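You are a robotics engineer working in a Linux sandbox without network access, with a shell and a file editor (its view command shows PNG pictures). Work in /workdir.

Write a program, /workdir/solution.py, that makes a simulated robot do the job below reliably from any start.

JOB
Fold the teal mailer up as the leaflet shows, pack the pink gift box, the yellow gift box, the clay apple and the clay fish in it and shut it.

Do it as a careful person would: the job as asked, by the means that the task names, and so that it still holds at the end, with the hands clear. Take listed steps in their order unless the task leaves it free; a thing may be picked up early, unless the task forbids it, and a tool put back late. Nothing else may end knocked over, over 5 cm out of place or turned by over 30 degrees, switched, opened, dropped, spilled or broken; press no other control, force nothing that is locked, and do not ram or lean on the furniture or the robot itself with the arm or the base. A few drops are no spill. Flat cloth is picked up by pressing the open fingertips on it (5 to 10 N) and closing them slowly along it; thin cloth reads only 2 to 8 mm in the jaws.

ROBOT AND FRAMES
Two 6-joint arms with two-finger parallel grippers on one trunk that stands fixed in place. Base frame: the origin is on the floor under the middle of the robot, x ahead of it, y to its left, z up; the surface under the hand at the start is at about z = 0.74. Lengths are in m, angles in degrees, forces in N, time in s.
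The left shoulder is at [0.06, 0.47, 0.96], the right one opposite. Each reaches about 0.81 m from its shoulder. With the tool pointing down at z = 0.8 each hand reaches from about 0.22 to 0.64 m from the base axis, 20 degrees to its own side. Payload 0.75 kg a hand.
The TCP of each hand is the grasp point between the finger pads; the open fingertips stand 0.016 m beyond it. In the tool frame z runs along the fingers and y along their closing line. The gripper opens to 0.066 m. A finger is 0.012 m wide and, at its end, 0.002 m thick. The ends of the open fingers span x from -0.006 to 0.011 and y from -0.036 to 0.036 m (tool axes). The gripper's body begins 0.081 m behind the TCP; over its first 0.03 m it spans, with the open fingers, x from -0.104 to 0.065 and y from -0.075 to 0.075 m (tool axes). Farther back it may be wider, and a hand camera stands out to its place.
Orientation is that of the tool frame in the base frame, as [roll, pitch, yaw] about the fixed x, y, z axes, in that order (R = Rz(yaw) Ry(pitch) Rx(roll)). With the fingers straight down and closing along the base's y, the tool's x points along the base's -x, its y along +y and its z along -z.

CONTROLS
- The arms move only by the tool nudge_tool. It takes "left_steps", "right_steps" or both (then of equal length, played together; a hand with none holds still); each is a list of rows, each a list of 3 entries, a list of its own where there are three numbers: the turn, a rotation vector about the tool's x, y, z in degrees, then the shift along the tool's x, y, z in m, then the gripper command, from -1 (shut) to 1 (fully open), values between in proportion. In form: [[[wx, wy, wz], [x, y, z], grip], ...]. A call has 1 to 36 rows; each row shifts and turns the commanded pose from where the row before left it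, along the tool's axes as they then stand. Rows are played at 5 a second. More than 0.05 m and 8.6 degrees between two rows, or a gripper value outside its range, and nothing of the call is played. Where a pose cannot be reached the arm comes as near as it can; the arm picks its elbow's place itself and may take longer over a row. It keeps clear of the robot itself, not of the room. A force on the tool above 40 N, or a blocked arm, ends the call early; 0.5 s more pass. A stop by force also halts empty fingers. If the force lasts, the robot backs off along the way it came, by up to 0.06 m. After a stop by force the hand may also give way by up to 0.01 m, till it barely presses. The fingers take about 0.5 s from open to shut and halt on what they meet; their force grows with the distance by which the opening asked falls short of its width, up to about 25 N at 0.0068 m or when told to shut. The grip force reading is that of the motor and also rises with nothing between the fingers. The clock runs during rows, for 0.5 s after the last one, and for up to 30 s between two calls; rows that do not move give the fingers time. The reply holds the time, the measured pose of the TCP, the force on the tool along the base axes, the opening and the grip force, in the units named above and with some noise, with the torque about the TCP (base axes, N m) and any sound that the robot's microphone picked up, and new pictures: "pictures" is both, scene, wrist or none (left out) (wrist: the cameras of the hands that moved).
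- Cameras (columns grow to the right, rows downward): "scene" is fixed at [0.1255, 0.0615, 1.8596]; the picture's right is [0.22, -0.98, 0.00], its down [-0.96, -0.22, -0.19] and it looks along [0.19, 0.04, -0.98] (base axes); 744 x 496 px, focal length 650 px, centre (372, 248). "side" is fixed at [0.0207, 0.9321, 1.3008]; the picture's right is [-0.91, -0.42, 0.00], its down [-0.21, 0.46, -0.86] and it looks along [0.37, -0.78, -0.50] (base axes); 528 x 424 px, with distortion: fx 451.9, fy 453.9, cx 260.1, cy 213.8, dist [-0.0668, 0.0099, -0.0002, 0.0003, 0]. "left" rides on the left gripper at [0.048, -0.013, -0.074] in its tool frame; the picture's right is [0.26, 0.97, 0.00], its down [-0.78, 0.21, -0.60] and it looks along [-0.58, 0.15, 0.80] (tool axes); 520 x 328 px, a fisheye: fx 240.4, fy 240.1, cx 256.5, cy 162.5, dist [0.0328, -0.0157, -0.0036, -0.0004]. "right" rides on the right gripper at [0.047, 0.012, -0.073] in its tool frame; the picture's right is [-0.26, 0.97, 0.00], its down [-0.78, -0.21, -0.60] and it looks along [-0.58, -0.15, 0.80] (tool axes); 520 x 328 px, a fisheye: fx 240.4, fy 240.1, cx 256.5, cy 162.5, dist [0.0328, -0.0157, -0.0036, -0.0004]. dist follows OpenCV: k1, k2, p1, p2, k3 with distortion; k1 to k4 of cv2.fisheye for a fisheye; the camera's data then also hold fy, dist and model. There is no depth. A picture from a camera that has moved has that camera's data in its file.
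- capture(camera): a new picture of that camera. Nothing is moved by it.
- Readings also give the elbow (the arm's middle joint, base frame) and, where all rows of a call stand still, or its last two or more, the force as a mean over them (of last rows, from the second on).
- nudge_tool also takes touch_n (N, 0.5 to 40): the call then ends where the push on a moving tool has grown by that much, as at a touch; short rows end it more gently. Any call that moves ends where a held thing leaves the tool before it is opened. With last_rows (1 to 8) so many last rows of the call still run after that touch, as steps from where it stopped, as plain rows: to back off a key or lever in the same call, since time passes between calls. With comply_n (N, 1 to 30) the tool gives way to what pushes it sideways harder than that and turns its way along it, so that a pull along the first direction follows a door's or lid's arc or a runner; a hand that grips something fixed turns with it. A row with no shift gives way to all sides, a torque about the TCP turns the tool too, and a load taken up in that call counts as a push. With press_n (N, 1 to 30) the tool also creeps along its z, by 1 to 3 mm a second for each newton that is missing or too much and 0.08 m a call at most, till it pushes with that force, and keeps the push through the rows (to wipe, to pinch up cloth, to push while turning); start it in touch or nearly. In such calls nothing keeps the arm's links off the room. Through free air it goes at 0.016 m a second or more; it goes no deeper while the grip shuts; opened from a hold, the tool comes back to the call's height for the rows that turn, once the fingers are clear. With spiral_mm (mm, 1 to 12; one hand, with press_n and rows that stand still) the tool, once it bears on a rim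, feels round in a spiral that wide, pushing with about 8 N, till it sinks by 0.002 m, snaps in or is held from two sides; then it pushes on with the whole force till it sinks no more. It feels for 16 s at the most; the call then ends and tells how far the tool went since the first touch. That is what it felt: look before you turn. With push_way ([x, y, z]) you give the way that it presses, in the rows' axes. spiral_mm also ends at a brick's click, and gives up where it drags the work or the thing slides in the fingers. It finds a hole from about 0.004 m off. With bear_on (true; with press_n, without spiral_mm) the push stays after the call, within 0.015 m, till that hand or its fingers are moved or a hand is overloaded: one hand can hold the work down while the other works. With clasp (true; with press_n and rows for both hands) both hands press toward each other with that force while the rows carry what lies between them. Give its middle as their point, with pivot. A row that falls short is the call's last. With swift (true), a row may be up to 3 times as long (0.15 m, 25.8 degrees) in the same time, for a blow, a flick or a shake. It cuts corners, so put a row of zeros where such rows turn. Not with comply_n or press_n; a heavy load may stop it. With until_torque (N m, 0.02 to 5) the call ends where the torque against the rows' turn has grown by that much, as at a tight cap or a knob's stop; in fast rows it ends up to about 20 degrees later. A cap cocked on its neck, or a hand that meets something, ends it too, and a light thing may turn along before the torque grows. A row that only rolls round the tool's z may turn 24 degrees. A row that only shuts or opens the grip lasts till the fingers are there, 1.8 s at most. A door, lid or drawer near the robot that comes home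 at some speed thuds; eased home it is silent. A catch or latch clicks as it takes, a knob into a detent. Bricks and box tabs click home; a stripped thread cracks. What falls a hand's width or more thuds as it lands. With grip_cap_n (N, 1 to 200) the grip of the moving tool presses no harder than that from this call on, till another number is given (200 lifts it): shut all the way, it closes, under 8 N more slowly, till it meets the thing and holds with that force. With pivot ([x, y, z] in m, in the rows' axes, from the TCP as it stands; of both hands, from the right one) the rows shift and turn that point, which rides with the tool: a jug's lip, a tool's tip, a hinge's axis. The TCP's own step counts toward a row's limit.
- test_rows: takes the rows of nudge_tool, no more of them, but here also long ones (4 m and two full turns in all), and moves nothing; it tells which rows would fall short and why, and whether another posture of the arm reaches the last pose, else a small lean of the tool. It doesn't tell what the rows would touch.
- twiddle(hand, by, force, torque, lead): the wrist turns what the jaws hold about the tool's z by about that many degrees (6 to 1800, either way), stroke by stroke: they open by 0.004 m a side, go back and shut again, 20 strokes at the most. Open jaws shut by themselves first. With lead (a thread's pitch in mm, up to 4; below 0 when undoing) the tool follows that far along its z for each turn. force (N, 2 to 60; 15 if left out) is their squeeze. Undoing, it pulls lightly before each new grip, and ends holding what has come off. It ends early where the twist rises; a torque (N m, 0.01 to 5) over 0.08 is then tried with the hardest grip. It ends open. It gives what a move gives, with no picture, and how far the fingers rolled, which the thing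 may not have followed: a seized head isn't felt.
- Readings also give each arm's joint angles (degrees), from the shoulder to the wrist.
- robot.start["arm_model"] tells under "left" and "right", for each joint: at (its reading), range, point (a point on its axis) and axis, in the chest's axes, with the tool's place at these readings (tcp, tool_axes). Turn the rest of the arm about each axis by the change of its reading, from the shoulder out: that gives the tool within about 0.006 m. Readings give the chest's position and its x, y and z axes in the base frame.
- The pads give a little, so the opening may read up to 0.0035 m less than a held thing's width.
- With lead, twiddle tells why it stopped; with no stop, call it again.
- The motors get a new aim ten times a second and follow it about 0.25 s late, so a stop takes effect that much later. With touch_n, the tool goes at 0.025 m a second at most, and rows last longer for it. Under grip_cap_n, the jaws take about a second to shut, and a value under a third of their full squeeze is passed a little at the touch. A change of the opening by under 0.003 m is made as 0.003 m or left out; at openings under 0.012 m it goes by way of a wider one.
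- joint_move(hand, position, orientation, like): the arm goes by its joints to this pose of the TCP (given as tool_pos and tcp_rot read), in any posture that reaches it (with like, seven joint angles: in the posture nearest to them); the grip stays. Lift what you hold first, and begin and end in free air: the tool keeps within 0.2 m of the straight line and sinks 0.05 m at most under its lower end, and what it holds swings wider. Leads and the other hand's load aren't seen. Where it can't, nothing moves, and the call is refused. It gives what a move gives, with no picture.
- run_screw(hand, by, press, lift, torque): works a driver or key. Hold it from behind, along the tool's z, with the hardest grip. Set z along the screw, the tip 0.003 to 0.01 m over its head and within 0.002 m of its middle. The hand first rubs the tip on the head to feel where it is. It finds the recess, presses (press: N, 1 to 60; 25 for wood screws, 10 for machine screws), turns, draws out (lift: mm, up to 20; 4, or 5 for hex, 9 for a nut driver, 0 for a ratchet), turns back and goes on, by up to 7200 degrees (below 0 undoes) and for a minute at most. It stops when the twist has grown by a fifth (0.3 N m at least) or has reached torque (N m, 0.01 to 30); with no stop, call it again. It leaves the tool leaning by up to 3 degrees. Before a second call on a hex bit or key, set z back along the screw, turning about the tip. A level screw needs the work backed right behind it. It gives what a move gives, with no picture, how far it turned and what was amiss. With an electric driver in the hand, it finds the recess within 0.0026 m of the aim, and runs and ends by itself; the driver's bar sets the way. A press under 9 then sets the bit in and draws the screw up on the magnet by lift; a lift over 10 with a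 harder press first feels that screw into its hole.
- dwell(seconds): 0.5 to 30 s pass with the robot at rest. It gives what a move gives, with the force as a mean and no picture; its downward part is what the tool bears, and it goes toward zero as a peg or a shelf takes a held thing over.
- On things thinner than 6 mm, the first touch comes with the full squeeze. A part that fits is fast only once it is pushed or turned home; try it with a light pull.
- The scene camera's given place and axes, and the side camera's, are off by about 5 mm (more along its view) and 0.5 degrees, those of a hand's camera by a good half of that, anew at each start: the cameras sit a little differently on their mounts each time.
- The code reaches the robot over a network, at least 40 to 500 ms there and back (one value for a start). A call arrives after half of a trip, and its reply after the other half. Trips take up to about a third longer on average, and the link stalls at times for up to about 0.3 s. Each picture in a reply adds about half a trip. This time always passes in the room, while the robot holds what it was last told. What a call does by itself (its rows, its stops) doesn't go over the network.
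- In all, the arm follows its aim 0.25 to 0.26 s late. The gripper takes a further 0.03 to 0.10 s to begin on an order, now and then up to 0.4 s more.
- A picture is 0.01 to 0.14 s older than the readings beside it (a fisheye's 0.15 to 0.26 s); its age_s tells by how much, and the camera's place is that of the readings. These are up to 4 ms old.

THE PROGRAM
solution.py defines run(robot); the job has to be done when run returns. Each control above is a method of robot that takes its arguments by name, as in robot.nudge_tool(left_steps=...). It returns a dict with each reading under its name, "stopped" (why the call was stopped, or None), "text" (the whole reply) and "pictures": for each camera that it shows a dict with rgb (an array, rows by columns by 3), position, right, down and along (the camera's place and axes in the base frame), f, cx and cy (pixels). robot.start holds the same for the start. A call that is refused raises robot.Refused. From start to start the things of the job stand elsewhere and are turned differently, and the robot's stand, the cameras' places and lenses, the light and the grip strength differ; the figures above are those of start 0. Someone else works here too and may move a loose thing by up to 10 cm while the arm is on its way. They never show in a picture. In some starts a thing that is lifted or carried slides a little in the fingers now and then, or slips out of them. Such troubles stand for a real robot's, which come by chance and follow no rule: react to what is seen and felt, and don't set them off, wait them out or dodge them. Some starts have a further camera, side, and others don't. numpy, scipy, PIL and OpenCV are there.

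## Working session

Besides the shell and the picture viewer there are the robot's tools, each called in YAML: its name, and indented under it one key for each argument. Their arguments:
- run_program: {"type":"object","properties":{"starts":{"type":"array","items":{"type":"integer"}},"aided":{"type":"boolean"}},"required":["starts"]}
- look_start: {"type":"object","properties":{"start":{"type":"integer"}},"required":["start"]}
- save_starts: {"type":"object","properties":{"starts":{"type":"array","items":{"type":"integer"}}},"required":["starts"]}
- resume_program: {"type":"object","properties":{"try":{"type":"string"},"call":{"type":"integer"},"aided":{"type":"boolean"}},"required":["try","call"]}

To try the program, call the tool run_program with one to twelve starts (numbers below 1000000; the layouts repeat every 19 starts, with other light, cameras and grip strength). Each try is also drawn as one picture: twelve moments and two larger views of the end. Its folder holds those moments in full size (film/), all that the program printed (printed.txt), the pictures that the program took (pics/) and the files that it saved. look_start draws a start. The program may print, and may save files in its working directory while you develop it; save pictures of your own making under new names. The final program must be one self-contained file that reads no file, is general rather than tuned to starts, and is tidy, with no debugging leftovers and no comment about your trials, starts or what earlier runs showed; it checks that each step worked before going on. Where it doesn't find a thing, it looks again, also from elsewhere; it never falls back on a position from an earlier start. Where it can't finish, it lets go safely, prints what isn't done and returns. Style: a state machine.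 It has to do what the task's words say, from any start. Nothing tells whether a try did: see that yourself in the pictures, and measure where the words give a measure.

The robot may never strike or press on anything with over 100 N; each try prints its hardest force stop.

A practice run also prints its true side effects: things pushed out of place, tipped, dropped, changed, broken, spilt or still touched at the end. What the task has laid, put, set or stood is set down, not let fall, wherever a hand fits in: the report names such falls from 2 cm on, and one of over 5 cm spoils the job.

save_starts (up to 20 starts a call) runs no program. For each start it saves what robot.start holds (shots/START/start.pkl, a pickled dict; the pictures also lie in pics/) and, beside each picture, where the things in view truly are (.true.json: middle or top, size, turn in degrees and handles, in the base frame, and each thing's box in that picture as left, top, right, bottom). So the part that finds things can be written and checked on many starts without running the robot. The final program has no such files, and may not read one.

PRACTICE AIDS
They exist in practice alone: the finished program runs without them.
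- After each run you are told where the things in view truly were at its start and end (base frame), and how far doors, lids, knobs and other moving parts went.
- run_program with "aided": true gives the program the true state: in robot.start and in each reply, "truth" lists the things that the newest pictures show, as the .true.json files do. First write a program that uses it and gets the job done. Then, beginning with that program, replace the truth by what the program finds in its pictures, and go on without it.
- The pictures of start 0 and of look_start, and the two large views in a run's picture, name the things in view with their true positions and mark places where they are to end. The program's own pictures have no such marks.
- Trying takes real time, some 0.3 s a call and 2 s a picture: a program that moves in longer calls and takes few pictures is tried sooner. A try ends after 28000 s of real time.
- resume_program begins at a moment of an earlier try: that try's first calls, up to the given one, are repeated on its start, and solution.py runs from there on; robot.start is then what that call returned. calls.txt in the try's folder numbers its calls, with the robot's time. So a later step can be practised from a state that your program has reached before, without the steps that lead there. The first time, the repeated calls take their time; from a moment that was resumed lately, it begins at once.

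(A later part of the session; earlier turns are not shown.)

```bash
cd /workdir && cat src/c_seeing.py; cat dev.py full.py mk bk sm
```

```text
# ---------------------------------------------------------------- pictures

BEIGE = vec(215, 205, 170)               # each picture's colours are scaled so that the table has this one
THING_HEIGHT = 19.0

Thing = namedtuple("Thing", "hue width length square")
Thing.__doc__ = "Bounds on the logs of green over red and of blue over green, the size, and whether it is a box."
THINGS = {
    "pink gift box": Thing(((-0.55, -0.16), (-0.12, 0.2)), 42, 52, True),
    "yellow gift box": Thing(((-0.32, 0.0), (-3, -0.5)), 42, 52, True),
    "clay fish": Thing(((0.13, 1.0), (0.06, 0.6)), 29, 48, False),
    "clay apple": Thing(((-3, -0.48), (-0.45, 0.2)), 38, 41, False),
}
Sighting = namedtuple("Sighting", "place heading")


def table_grid(centre, reach, cell, height=0.0):
    """Points on a level plane: x grows with the row and y with the column."""
    x, y = np.meshgrid(*(np.arange(-r, r + 0.1, cell) + c for c, r in zip(centre, reach)), indexing="ij")
    return np.stack([x, y, np.full_like(x, TABLE + height)], -1)


def edge_samples(spacing=7.0):
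    """Points along all panels' edges, in flat coordinates: the points, the edges' directions and the panels."""
    rows = []
    for number, panel in enumerate(PANELS.values()):
        for a, b in zip(panel.outline, np.roll(panel.outline, -1, 0)):
            count = int(np.ceil(np.linalg.norm(b - a) / spacing))
            rows += [(a + (b - a) * k / count, unit(b - a), number, k > 0) for k in range(count)]
    return tuple(np.array(column) for column in zip(*rows))


EDGE_POINTS, EDGE_WAYS, EDGE_PANELS, NO_CORNER = edge_samples()


class Shape:
    """The mailer at some place and with some folds."""

    def __init__(self, mailer, folds):
        self.mailer, self.folds = mailer, folds
        frames = [mailer @ frame for frame in panel_frames(folds).values()]
        self.origins, self.axes = np.array([f.origin for f in frames]), np.array([f.axes for f in frames])

    def __call__(self, points, panels=EDGE_PANELS):
        return np.einsum("nij,nj->ni", self.axes[panels], points) + self.origins[panels]

    def changed(self, change):
        """A copy with amounts added to x, y and yaw, and to folds by their names."""
        x, y = self.mailer.origin[:2] + [change.get("x", 0), change.get("y", 0)]
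        return Shape(Frame.on_table(x, y, self.mailer.yaw + change.get("yaw", 0)),
                     {name: self.folds.get(name, 0.0) + change.get(name, 0) for name in PANELS})


class View:
    """A picture with its lens, its camera's place in the base frame, and what its pixels show."""

    def __init__(self, picture):
        self.given = self.pose = Frame(np.array(picture["position"]) * 1000, Rotation.from_matrix(
            np.column_stack([picture["right"], picture["down"], picture["along"]])).as_matrix())
        self.focal, self.centre = vec(picture["f"], picture.get("fy", picture["f"])), vec(picture["cx"], picture["cy"])
        self.lens = picture["dist"] if picture.get("model") == "fisheye" else None
        rgb = cv2.GaussianBlur(picture["rgb"].astype(np.float32), (0, 0), 0.8)
        colours = self.sample(rgb, table_grid((420, 0), (150, 480), 6)).reshape(-1, 3)
        red, green, blue = colours.T
        colours = colours[(red > 70) & (green > 0.7 * red) & (green < 1.25 * red) & (blue > 0.55 * green)]
        if len(colours):
            rgb *= BEIGE / np.median(colours[colours[:, 0] > 0.8 * np.median(colours[:, 0])], 0)
        self.red = rgb[..., 0]
        self.hue = np.diff(np.log(rgb + 6), axis=2)
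        self.teal = self.shows(((0.36, 3), (-0.25, 0.08)))
        self.black, self.dark = rgb.max(2) < 35, (rgb.max(2) < 88) & ~self.teal
        self.table = self.shows(((-0.16, 0.08), (-0.34, -0.08))) & ~self.dark
        self.evidence = self.teal - 1.0 * ((self.red > 80) & ~self.teal)

    def shows(self, bounds):
        low, high = np.transpose(bounds)
        return np.all((self.hue > low) & (self.hue < high), axis=2)

    def project(self, points, pose=None):
        """The columns and rows at which points show; whole numbers are the middles of pixels."""
        p = (pose or self.pose).local(points)
        across = np.hypot(p[..., 0], p[..., 1]) + 1e-9
        if self.lens is None:
            radius = across / np.maximum(p[..., 2], 1)
        else:
            angle = np.minimum(np.arctan2(across, p[..., 2]), 1.35)
            radius = angle * np.polyval([*self.lens[::-1], 1], angle ** 2)
        return p[..., :2] * (radius / across)[..., None] * self.focal + self.centre - 0.5

    def sample(self, image, points):
        """The values that an image of this view has at a grid of points."""
        return self.pick(image, self.project(points))

    @staticmethod
    def pick(image, pixels):
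        return cv2.remap(image.astype(np.float32), pixels.astype(np.float32), None, cv2.INTER_LINEAR)

    def draw(self, shape):
        """The pixels that a shape would cover."""
        mask = np.zeros(self.red.shape, np.uint8)
        pixels = np.round(self.project(shape(EDGE_POINTS)) * 8).astype(np.int32)
        for outline in np.split(pixels, np.flatnonzero(np.diff(EDGE_PANELS)) + 1):
            cv2.fillPoly(mask, [outline], 1, shift=3)
        return mask

    def score(self, shape):
        """How many more teal pixels than other bright ones the shape covers, as an area in mm2."""
        scale = np.linalg.norm(self.pose.origin - shape.mailer.origin) / self.focal[0]
        return cv2.sumElems(cv2.copyTo(self.evidence, self.draw(shape)))[0] * scale ** 2

    def misfit(self, shape):
        """The share of the shape's pixels that are not teal, plus that of teal ones which stick out of it."""
        mask = self.draw(shape)
        inner, outer = cv2.erode(mask, np.ones((5, 5))) > 0, cv2.dilate(mask, np.ones((5, 5))) > 0
        blobs = cv2.connectedComponents(self.teal.astype(np.uint8))[1]
        joined = np.isin(blobs, blobs[inner & self.teal])
        wrong = np.sum(inner & self.table) + np.sum(joined & ~outer)
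        return wrong / max(np.sum(inner & self.teal), 1)

    def marks(self, shape, reach):
        """Pairs points of the shape's outline with the nearest edges from teal to bright in the picture.

        Gives the points and their panels, and the edges' pixels and normals.
        """
        middle = self.project(shape(EDGE_POINTS))
        along = self.project(shape(EDGE_POINTS + EDGE_WAYS)) - middle
        normals = along[:, ::-1] * (1, -1) / (np.linalg.norm(along, axis=1)[:, None] + 1e-9)
        covered = self.pick(self.draw(shape), middle[:, None] + normals[:, None] * vec(-2.2, 2.2)[:, None]) > 0.5
        normals[covered[:, 1]] *= -1
        face = np.sign(np.sum((self.project(shape(EDGE_POINTS + UP)) - middle) * normals, 1))
        points = EDGE_POINTS + face[:, None] * UP * BOARD / 2
        keep = (covered[:, 0] != covered[:, 1]) & NO_CORNER
        points, panels, normals = points[keep], EDGE_PANELS[keep], normals[keep]
        if not len(points):
            return points, panels, normals, normals
        steps = np.arange(-reach - 3, reach + 3.1, 0.5)
        start = self.project(shape(points, panels))
        lines = start[:, None] + normals[:, None] * steps[:, None]
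        teal, red = self.pick(self.teal, lines), self.pick(self.red, lines)
        valid = (teal[:, :-12] > 0.5) & (teal[:, 12:] < 0.5) & (red[:, 12:] > np.maximum(red[:, :-12] + 35, 80))
        strength = valid * (red[:, 8:-4] - red[:, 4:-8]) / (1 + (steps[6:-6] / reach) ** 2)
        around = strength.argmax(1)[:, None] + np.arange(13)
        rise = np.maximum(np.diff(np.take_along_axis(red, around, 1)), 0) ** 2 + 1e-9
        pixels = start + normals * (np.sum(rise * (steps[around[:, 1:]] - 0.25), 1) / rise.sum(1))[:, None]
        found = strength.max(1) > 10
        return points[found], panels[found], pixels[found], normals[found]

    def spot(self, name, centre=(430, 0), reach=(250, 590), level=0.0, cell=2.0):
        """Finds one of the things around a place, on a level; gives its middle and the way of its length."""
        thing = THINGS[name]
        colour = self.shows(thing.hue) & ~self.black
        heights = (1, THING_HEIGHT - 1) if thing.square else (7, 12)
        grids = [table_grid(centre, reach, cell, level + height) for height in heights]
        low, high = (self.sample(colour, grid) > 0.5 for grid in grids)
        plain = self.sample(self.table | self.teal, grids[0]) > 0.5
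        hidden = self.sample(1 - self.dark, grids[0]) < 0.5
        count, blobs, stats, _ = cv2.connectedComponentsWithStats(
            cv2.morphologyEx((low | high).astype(np.uint8), cv2.MORPH_CLOSE, disc(4 / cell)))
        found = []
        for blob in 1 + np.flatnonzero(stats[1:, cv2.CC_STAT_AREA] * cell ** 2 > 350):
            seen = hull(low & (blobs == blob)), hull(high & (blobs == blob))
            footprint, whole = seen[0] & seen[1], seen[0] | seen[1]
            points = grids[0][footprint > 0][:, :2]
            area = thing.width * thing.length * (1 if thing.square else 0.75)
            fullness = len(points) * cell ** 2 / area
            rim = cv2.dilate(whole, disc(9 / cell)) > cv2.dilate(whole, disc(3 / cell))
            if not 0.55 < fullness < 1.45 or np.mean(plain[rim]) < 0.55 or np.mean(high[footprint > 0]) < 0.4:
                continue
            middle, sides, angle = cv2.minAreaRect(points.astype(np.float32))
            way = angle + 90 * (sides[1] > sides[0])
            if not thing.square:
                middle, way = points.mean(0), bearing(np.linalg.eigh(np.cov(points.T))[1][:, 1])
            found.append((abs(fullness - 1) + np.mean(hidden[rim]), Sighting(vec(*middle, TABLE + level), way)))
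        return min(found, key=lambda pair: pair[0])[1] if found else None


def disc(radius):
    return cv2.getStructuringElement(cv2.MORPH_ELLIPSE, (2 * int(round(radius)) + 1,) * 2)


def hull(mask):
    filled = np.zeros(mask.shape, np.uint8)
    if mask.any():
        cv2.fillConvexPoly(filled, cv2.convexHull(cv2.findNonZero(mask.astype(np.uint8))), 1)
    return filled


def search(view, shape, turns, reach):
    """The best of all places within `reach` for the shape, turned by each of `turns`."""
    for _ in range(2):
        grid = table_grid(shape.mailer.origin[:2], (330 + reach,) * 2, 5.0)
        evidence, margin, options = view.sample(view.evidence, grid), int(reach / 5), []
        for yaw in turns:
            pattern = view.sample(view.draw(shape.changed({"yaw": yaw})), grid[margin:-margin, margin:-margin])
            _, score, _, (column, row) = cv2.minMaxLoc(cv2.matchTemplate(evidence, pattern, cv2.TM_CCORR))
            options.append((score, 5 * (row - margin), 5 * (column - margin), yaw))
        shape = shape.changed(dict(zip(("x", "y", "yaw"), max(options)[1:])))
        turns, reach = range(-4, 5, 2), 30
    return shape


def fit_edges(views, arrange, spreads, reaches):
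    """Adjusts unknowns, each expected within its spread of zero, until the outlines lie on the pictures' edges.

    `arrange` turns the unknowns into the shape and the cameras' poses. Gives the unknowns, and the share of the
    outline's points that fit well.
    """
    def misses(values):
        shape, poses = arrange(values * spreads)
        return np.concatenate([np.sum((view.project(shape(points, panels), pose) - pixels) * normals, 1)
                               for view, pose, (points, panels, pixels, normals) in zip(views, poses, marks)])

    values, identity = np.zeros(len(spreads)), np.eye(len(spreads))
    for reach in reaches:
        shape, poses = arrange(values * spreads)
        for view, pose in zip(views, poses):
            view.pose = pose
        marks = [view.marks(shape, reach) for view in views]
        left = misses(values)
        slopes = np.column_stack([(misses(values + row / 50) - left) * 50 for row in identity])
        for _ in range(8):
            weighted = slopes.T * 0.25 / (max(reach / 5, 0.7) ** 2 + left ** 2)
            step = -np.linalg.solve(weighted @ slopes + identity, weighted @ left + values)
            values, left = values + step, left + slopes @ step
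    return values * spreads, np.sum(np.abs(left) < 1.5) / max(len(left), 30)


def follow(views, shape, loose, ranges):
    """Finds the shape again: folds in `ranges` may lie anywhere in theirs, those in `loose` near their values."""
    def best(name, changes):
        scores = [sum(view.score(shape.changed({name: change})) for view in views) - 2 * abs(change)
                  for change in changes]
        return shape.changed({name: changes[int(np.argmax(scores))]})

    for stride in (8, 4):
        for name, (low, high) in ranges.items():
            shape = best(name, np.r_[0, np.arange(low, high + 1, stride) - shape.folds.get(name, 0)])
        for name, size in (("x", 0.5), ("y", 0.5), ("yaw", 0.25)):
            shape = best(name, np.arange(-4, 5) * stride * size)
    spreads = {"x": 6, "y": 6, "yaw": 3, **loose, **dict.fromkeys(ranges, 8)}
    poses = [view.pose for view in views]
    values, _ = fit_edges(views, lambda v: (shape.changed(dict(zip(spreads, v))), poses),
                             np.array(list(spreads.values()), float), (12, 8, 5, 3, 3))
    return shape.changed(dict(zip(spreads, values)))
"""dev harness: loads src/*.py into one namespace, logs, keeps state for resume, reads truth"""
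import glob,pickle,json,os,copy,sys
for _f in sorted(glob.glob('/workdir/src/*.py')): exec(compile(open(_f).read(),_f,'exec'))
from scipy.optimize import least_squares
A=np.array
CAL={5:{1:[.7,.42,-.12,-1.87,-.49,4.99],-1:[-2.34,-.83,.86,6.52,.29,5.32]},14:{1:[.07,.43,-.49,-1.85,2.13,-1.78],-1:[.76,-.36,.29,-.91,-1.2,-.97]}}
def pname(n):
    n=n.replace('teal mailer ','')
    for a,b in((' wall top',' top'),(' wall',''),('lid wing','wing'),(' flap','')): n=n.replace(a,b)
    return n
def ab(k): return {'base':'B','front':'F','back':'K','lid':'L','tuck':'T'}.get(k) or ''.join(w[0] for w in k.split())
class Spy:
    """wraps the robot: counts calls, keeps the truth"""
    def __init__(s,robot,n=0,T=None):
        s.r=robot; s.n=n; s.T=T or {}; s.start=robot.start; s.Refused=getattr(robot,'Refused',Exception); s.see(robot.start)
    def see(s,r):
        if r.get('truth'): s.fresh=set()
        for t in r.get('truth',[]): k=pname(t['name']); s.T[k]=t; s.fresh.add(k)
    fresh=set()
    def __getattr__(s,k):
        f=getattr(s.r,k)
        def g(**a):
            r=f(**a); s.last=r; s.n+=1; s.see(r); return r
        return g
    def folds(s): return {k:t['now'] for k,t in s.T.items() if 'now' in t}
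    def frame(s):
        m=s.T['teal mailer']; return Frame.on_table(m['centre'][0]*1e3,m['centre'][1]*1e3,m['yaw'])
def hand_parts(w):
    box=lambda x,y,z:A([[a,b,c] for a in x for b in y for c in z],float); P={}
    for s in(1,-1):
        y=w/2
        P['fin%+d'%s]=np.vstack([box((-3.5,8.5),(s*y,s*(y+2)),(16,)),box((-23,28),(s*y,s*(y+25)),(-50,-60))])
        P['root%+d'%s]=box((-18,20),(s*(y+2),s*(y+22)),(-60,-81))
    P['rail']=box((-32,22),(-75,75),(-81,-90)); P['rail2']=box((-32,-10),(-75,75),(-90,-111)); P['body']=box((-30,25),(-25,25),(-90,-135))
    P['d405']=box((-21,21),(-21,21),(-23,0))@about_y(25).T+[-82.5,0,-104]; P['mount']=box((-70,-30),(-15,15),(-110,-130))
    P['fish']=box((36,65),(-25,25),(-68,-95)); P['wrist']=box((-28,28),(-32,32),(-135,-215))
    return {k:p-TIP for k,p in P.items()}
from scipy.spatial import ConvexHull
def _grid(P,ds=3.):
    o=P.outline; lo,hi=o.min(0),o.max(0); g=np.stack(np.meshgrid(np.arange(lo[0],hi[0],ds*2),np.arange(lo[1],hi[1],ds*2)),-1).reshape(-1,2)
    g=g[[cv2.pointPolygonTest(o[:,:2].astype(np.float32),tuple(map(float,p)),False)>=0 for p in g]]
    e=np.vstack([a+(b-a)*np.linspace(0,1,int(np.linalg.norm(b-a)/ds)+2)[:,None] for a,b in zip(o,np.roll(o,1,0))])
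    return np.vstack([np.c_[g,np.full(len(g),1.5)],e])
GRID={k:_grid(P) for k,P in PANELS.items()}
_H={}
def hulls(w):
    w=round(w)
    if w not in _H:
        o={}
        for k,p in hand_parts(w).items():
            h=ConvexHull(p); E={tuple(sorted((s[i],s[j]))) for s in h.simplices for i,j in((0,1),(1,2),(0,2))}
            o[k]=(h.equations,np.vstack([p[a]+(p[b]-p[a])*np.linspace(0,1,9)[:,None] for a,b in E]))
        _H[w]=o
    return _H[w]
def clear(pose,w,folds,other=None,lim=8,table=True):
    """clearances under lim of a hand (tip frame in the mailer frame) to panels, table, other hand"""
    F=panel_frames(folds); out={}
    for k,(eq,pts) in hulls(w).items():
        if table: out[k,'table']=pose(pts)[:,2].min()
        for n in PANELS: out[k,ab(n)]=(pose.local(F[n](GRID[n]))@eq[:,:3].T+eq[:,3]).max(1).min()-1.5
        if other:
            for n,(_,p2) in hulls(other[1]).items(): out[k,'O'+n]=(pose.local(other[0](p2))@eq[:,:3].T+eq[:,3]).max(1).min()
    return ' '.join('%s/%s:%.0f'%(a,b,d) for (a,b),d in sorted(out.items(),key=lambda x:x[1]) if d<lim)
# ---- path-wide clearance check (dry runs)
G4={k:_grid(P,4.) for k,P in PANELS.items()}; _E={}
def eqs(w):
    w=round(w)
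    if w not in _E:
        H=hulls(w); E=[np.unique(e.round(4),axis=0) for e,_ in H.values()]
        _E[w]=(list(H),np.vstack(E),np.cumsum([0]+[len(e) for e in E[:-1]]),[p for _,p in H.values()])
    return _E[w]
def gaps(pose,w,P):
    """(parts x) least distance and index of the nearest point"""
    names,E,idx,_=eqs(w); L=pose.local(P); m=np.flatnonzero((np.abs(L[:,0]+20)<125)&(np.abs(L[:,1])<110)&(L[:,2]<35))
    if not len(m): return np.full(len(names),35.),np.zeros(len(names),int)
    d=np.maximum.reduceat(L[m]@E[:,:3].T+E[:,3],idx,axis=1); return np.minimum(d.min(0),35),m[d.argmin(0)]
def sweep(s,rows,M,fo0,fo1,lim=7,flim=0):
    n=len(next(iter(rows.values()))); worst={}; I=M.inverse()
    def note(k,d,i):
        if d<worst.get(k,(1e9,))[0]: worst[k]=(d,i)
    for i in range(n):
        t=i/max(n-1,1); F=panel_frames({k:fo0.get(k,0)+(fo1.get(k,0)-fo0.get(k,0))*t for k in {*fo0,*fo1}})
        P=np.vstack([F[k](G4[k]) for k in PANELS]); who=np.concatenate([[ab(k)]*len(G4[k]) for k in PANELS])
        st={k:(rows[k][i] if k in rows else (a.aim,a.grip)) for k,a in s.arms.items()}
        pose={k:I@s.arms[k].tip_at(st[k][0]) for k in st}; W={k:(st[k][1]+1)*33 for k in st}
        for k in st:
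            h='R' if k>0 else 'L'; names,_,_,pts=eqs(W[k]); d,j=gaps(pose[k],W[k],P)
            for nm,x,y,p in zip(names,d,j,pts):
                note((h,nm,who[y]),x-1.5,i); w=M(pose[k](p))
                if not nm.startswith('fin'): note((h,nm,'table'),w[:,2].min()-TABLE,i)
                note((h,nm,'stand'),np.maximum(w[:,0]-180,w[:,2]-833).min()-8,i)
            pt=I(s.arms[k].chain(st[k][0])[1]); seg=pt[2]+(pt[3]-pt[2])*np.linspace(0,1,12)[:,None]
            note((h,'forearm','card'),np.linalg.norm(P[::5,None]-seg,axis=2).min()-45,i)
            m=np.ptp(s.arms[k].range,axis=1)/2-np.abs(st[k][0]-s.arms[k].range.mean(1)); note((h,'joint',str(m.argmin())),m.min()-1,i)
        d,_=gaps(pose[1],W[1],pose[-1](np.vstack(eqs(W[-1])[3])))
        for nm,x in zip(eqs(W[1])[0],d): note(('R',nm,'hand'),x-3,i)
        cp={k:s.arms[k].command_for(st[k][0],0,rows[k][i][2] if k in rows else s.arms[k].push)@Frame(TIP) for k in st}
        d,_=gaps(cp[1],W[1],cp[-1](np.vstack(eqs(W[-1])[3])))
        for nm,x in zip(eqs(W[1])[0],d): note(('CMD',nm,'hand'),x-15,i)
        for k in st:
            for nm,p in zip(eqs(W[k])[0],eqs(W[k])[3]): w=cp[k](p); note(('CMD%+d'%k,nm,'stand'),np.maximum(w[:,0]-180,w[:,2]-833).min()-15,i)
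    return ' '.join('%s.%s/%s:%.0f@%d'%(*k,d,i) for k,(d,i) in sorted(worst.items(),key=lambda x:x[1][0]) if d<(flim if k[1].startswith('fin') and k[2] not in('hand','stand') else lim))+' [%d]'%n

V=vec
def harness(Base):
    class X(Base):
        """the real program, logged, with its state kept for resuming and the truth beside its estimates"""
        snap=None; dry=False
        def __init__(s,robot,resume=None):
            s.hist={}; s.f=open('log.txt','w',buffering=1)
            if resume:
                H=pickle.load(open(glob.glob('/workdir/runs/%s*/hist.pkl'%resume[0])[0],'rb')); T,d=pickle.loads(H[resume[1]])
                s.hist={k:v for k,v in H.items() if k<=resume[1]}; s.adrift=False; s.held=None; s.lag={1:11.,-1:11.}; s.expected={}; s.__dict__.update(d); [a.__dict__.setdefault('trim',np.zeros(6)) for a in s.arms.values()]; s.robot=Spy(robot,resume[1],T); s.reply=robot.start
            else: Base.__init__(s,Spy(robot))
        def log(s,*a): print(*a,file=sys.stdout if s.dry else s.f)
        def save(s):
            if s.dry: return
            s.hist[s.robot.n]=pickle.dumps((s.robot.T,{k:v for k,v in s.__dict__.items() if k not in('robot','hist','f','reply','snap') and not callable(v) or k=='shape'}))
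            pickle.dump(s.hist,open('hist.pkl','wb'))
        def tag(s):
            f=sys._getframe(2)
            while f.f_code.co_name in('go','act','squeeze','both','aside','glance','look','move','wait','hold_down','let_go','play'): f=f.f_back
            return '%s:%d'%(f.f_code.co_name[:10],f.f_lineno)
        def angles(s):
            T=s.robot.T
            if 'teal mailer' not in T: return ''
            m=T['teal mailer']
            return 'M%s y%d t%d '%(np.round(A(m['centre'])*1e3).astype(int).tolist(),m['yaw'],m['tilt'])+' '.join('%s=%.0f'%(ab(k),t['now']) for k,t in sorted(T.items()) if k in s.robot.fresh and abs(t.get('now',0))>0.7)
        def move(s,F,ways,fo=None,**kw):
            tag=s.tag()
            if s.dry:
                rows=s.trace(F,ways,**{k:v for k,v in kw.items() if k in('step','swing','by_joints')}); s.rows=getattr(s,'rows',0)+len(next(iter(rows.values())))+4
                if s.shape: print(tag,sweep(s,rows,s.mailer,s.folds,s.folds),*[rows[k][-1][0].round().astype(int).tolist() for k in rows])
                for k,r in rows.items(): TRACE.extend((tag,k,q,g) for q,g,_ in r)
                return Base.move(s,F,ways,**kw)
            ok=Base.move(s,F,ways,**kw); s.save(); o='%d %s'%(s.robot.n,tag)
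            for k in ways:
                a=s.arms[k]; p=F.local(a.pose.origin)
                o+=' %s%s e%s F%s w%.0f'%('R' if k>0 else 'L',p.round().astype(int).tolist(),(p-F.local(a.goal.origin)).round().astype(int).tolist(),(a.force@F.axes).round().astype(int).tolist(),a.width)
            ex=[l[:200] for l in s.reply['text'].split('\n') if not l.startswith(('time','left_','right_','chest','stops so')) and 'joints allow' not in l]
            if s.snap:
                fr=set(); reply=s.reply
                for c in s.snap.split(): s.robot.capture(camera=c); fr|=s.robot.fresh; s.save()
                s.robot.fresh=fr; o+=' | '+s.angles()
            s.log(o.replace(', ',','),ex or '','' if ok else 'STOPPED'); return ok
        def wait(s,t):
            if not s.dry: Base.wait(s,t); s.save()
        def play(s,c,**k):
            if not s.dry: return Base.play(s,c,**k)
            for a in s.arms.values(): a.joints=a.aim-a.offsets
            return True
        def view(s,camera):
            if s.dry: return None
            v=Base.view(s,camera); v.picture=s.robot.last['pictures'][camera]; v.fresh=set(s.robot.fresh); v.start=v.pose; s.save(); return v
        def dump(s,kind,views,**k):
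            pickle.dump(dict(T=s.robot.T,fresh=set().union(*[v.fresh for v in views]),views=[(v.picture,v.camera,v.arm,v.joints,v.start) for v in views],**k),open('%s%03d.pkl'%(kind,s.robot.n),'wb'))
        def calibrate(s,views):
            s.dump('cal',views,shape=s.shape); g=Base.calibrate(s,views); s.save()
            s.log(s.robot.n,'CAL good %.2f'%g,s.mailer.origin.round(1),round(s.mailer.yaw,1),s.angles(),*[e.round(1).tolist() for e in s.errors.values()]); return g
        def locate(s,views):
            ranges=s.expected
            if s.dry: s.assume({k:v[1] for k,v in ranges.items()}); s.expected={}; return
            before=s.shape; Base.locate(s,views); s.dump('look',views,shape=before,ranges=ranges); s.save()
            s.robot.fresh=set().union(*[v.fresh for v in views])
            s.log(s.robot.n,'LOOK',s.tag(),'%.0f %.0f %.1f'%(*s.mailer.origin[:2],s.mailer.yaw),' '.join('%s=%.0f'%(ab(k),a) for k,a in sorted(s.folds.items()) if abs(a)>1.5),'mis%.2f'%max(v.misfit(s.shape) for v in views),'\n      TRUE',s.angles(),'t=%.0f'%s.reply['time'])
        def next_state(s):
            st=Base.next_state(s); s.save(); s.log(s.robot.n,'=====',st,'t=%.0f'%s.reply.get('time',0))
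            return None if st and s.until(st) else st
        def recover(s,*a):
            s.log('RECOVER'); return Base.recover(s,*a)
        def found(s,name,at):
            t=s.robot.T.get(name); s.log(s.robot.n,'FOUND',name,at and (at.place[:2].round().tolist(),round(at.heading)),t and (np.round(A(t['centre'])*1e3).tolist(),round(t['yaw'])),*(['uv',s.mailer.local(at.place)[:2].round().tolist()] if at and len(s.latched)==2 else [])); return Base.found(s,name,at)
        def until(s,st): return False
    return X
TRACE=[]
class DryBot:
    def __init__(s,i=14): s.start=pickle.load(open('/workdir/shots/%d/start.pkl'%i,'rb'))
    def __getattr__(s,k): return lambda **a:{}
def dryjob(Base,x=378,y=0,yaw=-90,i=14,**folds):
    os.makedirs('/tmp/dry',exist_ok=True); os.chdir('/tmp/dry')
    d=harness(Base)(DryBot(i)); d.dry=True; d.shape=Shape(Frame.on_table(x,y,yaw),folds); return d
def load(f):
    d=pickle.load(open(f,'rb')); vs=[]
    for p,c,arm,j,pose in d['views']:
        v=View(p); v.camera,v.arm,v.joints,v.pose,v.picture=c,arm,j,pose,p; vs.append(v)
    d['views']=vs; return d
MID={'front':(0,-88.3),'back':(0,88.6),'lid':(0,175.7),'tuck':(0,259.5)}
for _s,_n in SIDES.items(): MID.update({_n+' outer':(_s*122.7,0),_n+' top':(_s*155.6,0),_n+' inner':(_s*188.3,0),_n+' wing':(_s*107,177),_n+' front ear':(_s*117,-87.5),_n+' back ear':(_s*117,87.5)})
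def true_flat(T):
    K=[k for k in MID if k in T and abs(T[k]['now'])<1]; m=T['teal mailer']; P=A([(*MID[k],0) for k in K]); Q=A([T[k]['centre'][:2] for k in K])*1e3
    r=least_squares(lambda x:np.r_[(Frame.on_table(*x)(P)[:,:2]-Q).ravel(),2*(x[:2]-A(m['centre'][:2])*1e3)],[m['centre'][0]*1e3,m['centre'][1]*1e3,m['yaw']],loss='soft_l1'); return r.x,r.fun.std()
from PIL import Image
def pic(f):
    p=json.load(open(f[:-4]+'.json')); p['rgb']=A(Image.open(f).convert('RGB')); return p
def guard(d):
    import traceback,builtins
    globals()['print']=lambda *a,**k: builtins.print(*a,**k) if k else d.log('PRINT',*a)
    try: d.run()
    except Exception: d.log(traceback.format_exc()[-700:])
import sys; sys.path.insert(0,'/workdir')
from dev import *
def run(robot):
    d=harness(Job)(robot); guard(d)
#!/bin/bash
# builds the single-file solution.py from src
cd /workdir; python3 - <<'P'
import glob,re
s='\n\n\n'.join(open(f).read().strip('\n') for f in sorted(glob.glob('src/*.py')))+'\n'
open('solution.py','w').write(s); compile(s,'solution.py','exec'); print(len(s.split('\n')),'lines')
P
#!/bin/bash
# keeps a copy of src under the number of the next run
n=$(( 10#$(ls /workdir/runs | tail -1 | cut -c1-3) + 1 )); mkdir -p /workdir/bak/$n; cp /workdir/src/*.py /workdir/dev.py /workdir/bak/$n/; echo "next run $n"
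#!/bin/bash
# sm run: one short summary per start (states with times, troubles, last look)
for r in $(ls -d /workdir/runs/${1}*); do echo "# $(basename $r)"; grep -aE "=====|PRINT|Trouble|Error" $r/log.txt | sed -E "s/<[^>]*>//; s/[(),']//g; s/ ===== /:/; s/ t=[0-9]+//; s/ gift box//; s/clay //; s/slide_blank */slide/; s/; the commanded.*//; s/the readings are from after the stop//" | cut -c1-150 | tr '\n' ' ' | sed -E 's/ +/ /g'; echo; grep -aE "LOOK|TRUE" $r/log.txt | tail -2 | sed -E 's/ [lr][bf]e=(89|90)//g; s/ [lr][iot]=(88|89|90|91)//g; s/ +/ /g' | cut -c1-150; done
```

```bash
cd /workdir && grep -a -A22 "===== ('tuck_in'" runs/082_start3/log.txt | cut -c1-220; grep -a -A22 "===== ('tuck_in'" runs/082_start8/log.txt | cut -c1-220 | tail -9
```

```text
508 ===== ('tuck_in', 1) t=1291
509 tuck_in:100 R[240,-19,128] e[0,1,-2] F[0,2,-2] w40 L[-238,-22,130] e[2,-2,0] F[1,1,-2] w0  
510 tuck_in:101 R[-44,1,185] e[-2,-2,2] F[0,-2,-2] w40 L[-203,98,97] e[-3,-2,-3] F[-3,-3,-1] w0  
511 tuck_in:103 R[-42,-33,119] e[0,0,2] F[-5,5,3] w56  
512 tuck_in:104 L[-63,70,36] e[-1,0,-4] F[2,4,-4] w0  
513 tuck_in:105 R[-43,-20,103] e[-1,-1,-1] F[3,-5,1] w39 L[-63,70,36] e[-1,0,-4] F[-2,3,-2] w0  
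514 tuck_in:107 R[-37,-26,84] e[5,0,-3] F[6,-6,2] w38  
515 tuck_in:108 R[-39,-31,81] e[0,0,0] F[2,0,1] w31 L[-64,69,36] e[0,0,0] F[1,2,-1] w0 ['stopped in row 6 (right hand): the held thing left the tool; the commanded pose is now the measured one'] STOPPED
516 tuck_in:108 L[-61,73,41] e[2,4,5] F[-2,-3,-2] w0  
517 tuck_in:108 R[-39,-32,81] e[3,4,0] F[-1,0,-4] w31 L[-54,70,47] e[8,0,7] F[-1,-2,-1] w0  
518 tuck_in:109 R[-42,-57,88] e[0,-1,7] F[6,-3,-1] w66 L[-56,73,48] e[6,3,8] F[0,-1,-2] w0  
519 tuck_in:110 R[-44,-62,71] e[-2,-5,8] F[-1,0,1] w66  
520 tuck_in:111 R[-44,-61,69] e[-2,-4,7] F[-2,1,5] w66 L[-236,-17,138] e[4,3,8] F[2,5,-1] w0  
522 tuck_in:113 R[235,-17,141] e[-5,3,11] F[-2,5,0] w66  
523 tuck_in:114 R[228,-29,232] e[-2,1,7] F[1,4,0] w66 L[-228,-27,233] e[2,3,8] F[0,-2,-1] w66  
528 tuck_in:114 R[238,84,156] e[3,-1,6] F[1,-2,-1] w66 L[-236,91,150] e[-1,6,0] F[1,7,0] w66  
531 tuck_in:114 R[240,-26,185] e[0,4,5] F[0,5,0] w66 L[-239,-23,182] e[1,7,2] F[1,3,-2] w66  
534 LOOK tuck_in:114 407 -3 -81.5 K=92 F=90 lbe=90 lfe=90 li=90 lo=90 lt=90 lw=103 L=86 rbe=90 rfe=90 ri=90 ro=90 rt=90 rw=104 T=89 mis0.00 
      TRUE M[409, -6, 741] y-82 t0 lbe=90 lfe=90 li=86 lo=90 lt=94 lw=103 rbe=90 rfe=90 ri=90 ro=90 rt=89 rw=103 t=1353
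534 ===== None t=1353
564 tuck_in:110 R[-43,-63,62] e[-1,-6,0] F[-6,4,0] w66  
565 tuck_in:111 R[-41,-63,61] e[1,-6,-2] F[3,-3,2] w66 L[-242,-16,129] e[-2,4,-1] F[2,2,-3] w0  
567 tuck_in:113 R[236,-20,134] e[-4,0,4] F[-1,2,0] w66  
568 tuck_in:114 R[227,-32,229] e[-3,-2,4] F[0,-2,0] w66 L[-234,-29,226] e[-4,1,1] F[1,-2,-1] w66  
573 tuck_in:114 R[235,84,148] e[0,-1,-2] F[1,0,-1] w66 L[-237,88,146] e[-2,3,-4] F[0,1,1] w66  
576 tuck_in:114 R[241,-28,182] e[1,2,2] F[-1,3,-1] w66 L[-242,-28,177] e[-2,2,-3] F[0,2,-1] w66  
579 LOOK tuck_in:114 410 0 -81.3 K=91 F=90 lbe=90 lfe=90 li=90 lo=90 lt=90 lw=105 L=86 rbe=90 rfe=90 ri=90 ro=90 rt=90 rw=106 T=88 mis0.00 
      TRUE M[411, 1, 741] y-81 t0 lbe=90 lfe=90 li=95 lo=90 lt=85 lw=103 rbe=90 rfe=90 ri=95 ro=90 rt=84 rw=103 t=1512
579 ===== None t=1512
```

```bash
cd /workdir && for r in runs/08[12]*; do echo "# $r"; grep -aE -A1 "LOOK (crease_lid|crease_fro|lift_lid)" $r/log.txt | grep -v '^--' | cut -c1-130 | paste - - | sed -E 's/ +/ /g' | cut -c1-200; done; cat t27.py | head -30
```

```text
# runs/081_start0
95 LOOK crease_lid:144 387 -84 -95.5 L=13 mis0.00 	 TRUE M[386, -86, 742] y-96 t0 rw=2 t=225
113 LOOK crease_fro:160 388 -88 -96.0 F=16 L=12 rw=2 mis0.00 	 TRUE M[387, -90, 742] y-96 t0 rw=3 t=278
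130 LOOK lift_lid:170 391 -92 -95.5 K=29 F=17 lw=-2 L=11 rw=5 mis0.00 	 TRUE M[390, -94, 741] y-96 t0 L=14 rw=9 t=325
# runs/081_start1
106 LOOK crease_lid:144 393 -98 -90.7 L=11 mis0.00 	 TRUE M[393, -98, 742] y-91 t0 rw=1 t=240
124 LOOK crease_fro:160 392 -97 -90.9 F=14 L=11 mis0.00 	 TRUE M[392, -97, 742] y-91 t0 rw=1 t=290
186 LOOK lift_lid:170 389 -97 -90.0 K=27 F=14 L=11 rw=3 mis0.00 	 TRUE M[389, -97, 741] y-90 t0 rw=10 t=429
# runs/081_start2
122 LOOK crease_lid:144 387 -84 -92.5 L=8 mis0.00 	 TRUE M[385, -83, 742] y-92 t0 rw=1 t=244
140 LOOK crease_fro:160 387 -84 -92.6 F=13 L=8 mis0.00 	 TRUE M[386, -82, 742] y-92 t0 rw=1 t=292
157 LOOK lift_lid:170 388 -83 -92.5 K=27 F=14 L=9 rw=3 mis0.01 	 TRUE M[387, -82, 741] y-92 t0 rw=9 t=334
# runs/081_start4
113 LOOK crease_lid:144 386 -84 -93.6 K=-2 L=10 mis0.00 	 TRUE M[384, -85, 742] y-94 t0 rw=1 t=221
131 LOOK crease_fro:160 387 -83 -93.4 F=15 lw=-2 L=9 mis0.00 	 TRUE M[384, -84, 742] y-93 t0 rw=1 t=268
148 LOOK lift_lid:170 386 -81 -93.5 K=26 F=14 L=11 rw=5 T=-2 mis0.02 	 TRUE M[384, -82, 741] y-94 t0 rw=11 t=308
# runs/081_start6
# runs/081_start7
121 LOOK crease_lid:144 386 -87 -92.2 L=9 mis0.00 	 TRUE M[386, -88, 742] y-92 t0 rw=1 t=236
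139 LOOK crease_fro:160 386 -85 -91.9 F=16 L=9 mis0.00 	 TRUE M[385, -86, 742] y-92 t0 rw=1 t=282
156 LOOK lift_lid:170 387 -86 -91.9 K=27 F=16 L=9 rw=5 mis0.01 	 TRUE M[386, -87, 741] y-92 t0 rw=10 t=321
# runs/082_start0
81 LOOK crease_lid:145 382 -81 -96.0 L=7 mis0.00 	 TRUE M[380, -84, 741] y-96 t0 rw=3 t=196
108 LOOK crease_fro:162 385 -92 -88.6 F=16 lw=-2 L=7 rw=3 T=-2 mis0.00 	 TRUE M[383, -94, 742] y-89 t0 rw=4 t=270
125 LOOK lift_lid:173 385 -91 -88.5 K=29 F=17 L=8 rw=5 mis0.00 	 TRUE M[383, -93, 741] y-89 t0 rw=9 t=317
# runs/082_start10
93 LOOK crease_lid:145 386 -89 -92.9 L=9 T=-2 mis0.00 	 TRUE M[386, -90, 741] y-93 t0 t=189
111 LOOK crease_fro:162 388 -87 -91.7 F=16 L=9 T=-2 mis0.00 	 TRUE M[387, -87, 742] y-92 t0 rw=1 t=235
128 LOOK lift_lid:173 387 -85 -91.6 K=27 F=15 lw=-2 L=9 rw=5 mis0.05 	 TRUE M[387, -86, 741] y-92 t0 rw=9 t=276
# runs/082_start3
90 LOOK crease_lid:145 390 -89 -87.5 L=8 mis0.00 	 TRUE M[392, -92, 742] y-88 t0 t=192
108 LOOK crease_fro:162 389 -87 -86.2 F=15 lw=-2 L=8 mis0.00 	 TRUE M[391, -89, 742] y-86 t0 rw=1 t=238
125 LOOK lift_lid:173 389 -85 -86.1 K=26 F=15 lw=-2 L=9 rw=6 mis0.00 	 TRUE M[391, -88, 741] y-86 t0 rw=9 t=279
# runs/082_start6
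102 LOOK crease_lid:145 384 -91 -89.6 L=7 mis0.00 	 TRUE M[384, -90, 742] y-89 t0 rw=1 t=222
120 LOOK crease_fro:162 384 -89 -89.1 F=16 lw=-2 L=8 T=-2 mis0.00 	 TRUE M[384, -88, 742] y-89 t0 rw=2 t=271
137 LOOK lift_lid:173 384 -87 -89.1 K=27 F=16 lw=-2 L=8 rw=6 mis0.00 	 TRUE M[383, -86, 741] y-89 t0 rw=10 t=314
# runs/082_start7
112 LOOK crease_lid:145 382 -89 -92.4 L=9 mis0.00 	 TRUE M[381, -89, 742] y-93 t0 t=226
130 LOOK crease_fro:162 380 -83 -90.9 F=16 L=9 T=-2 mis0.00 	 TRUE M[379, -84, 742] y-91 t0 rw=1 t=272
147 LOOK lift_lid:173 381 -83 -90.7 K=27 F=16 L=10 rw=5 mis0.01 	 TRUE M[379, -84, 741] y-91 t0 rw=10 t=312
# runs/082_start8
115 LOOK crease_lid:145 384 -101 -88.3 L=5 mis0.00 	 TRUE M[386, -101, 742] y-88 t0 rw=1 t=255
132 LOOK crease_lid:145 382 -99 -88.5 L=8 mis0.00 	 TRUE M[384, -98, 742] y-88 t0 rw=2 t=300
150 LOOK crease_fro:162 381 -95 -87.5 F=15 L=9 T=-2 mis0.00 	 TRUE M[383, -94, 742] y-87 t0 rw=2 t=349
167 LOOK lift_lid:173 380 -92 -87.7 K=27 F=16 L=9 rw=7 mis0.00 	 TRUE M[382, -92, 741] y-87 t0 rw=9 t=391
"""per source line: mean and spread of the position error and the largest force, over the runs given"""
import sys,re,glob,numpy as np,collections
D=collections.OrderedDict()
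for pat in sys.argv[1:]:
  for f in sorted(glob.glob('/workdir/runs/%s*/log.txt'%pat)):
    last=None;k=0
    for l in open(f):
        w=l.split()
        if len(w)<3 or not w[0].isdigit() or ':' not in w[1]: continue
        k=k+1 if w[1]==last else 0; last=w[1]
        if 'STOPPED' in l: continue
        for h,p,e,F in re.findall(r'([RL])\[([^]]*)\] e\[([^]]*)\] F\[([^]]*)\]',l):
            D.setdefault((w[1],k),[]).append(eval(e)+(np.linalg.norm(eval(F)),))
for k,v in D.items():
    v=np.array(v)
    if len(v)>3 and (np.abs(v[:,:3]).max()>11 or v[:,3].max()>30): print(k[0],k[1],len(v),'e',v[:,:3].mean(0).round().astype(int),'sd',v[:,:3].std(0).round().astype(int),'max',np.abs(v[:,:3]).max(0).astype(int),'F%.0f/%.0f'%(v[:,3].mean(),v[:,3].max()))
A=np.vstack([v for k,v in D.items() if k[0].startswith(('hold_wall:10','hover'))]); print(A.mean(0).round(1),A.std(0).round(1))
```

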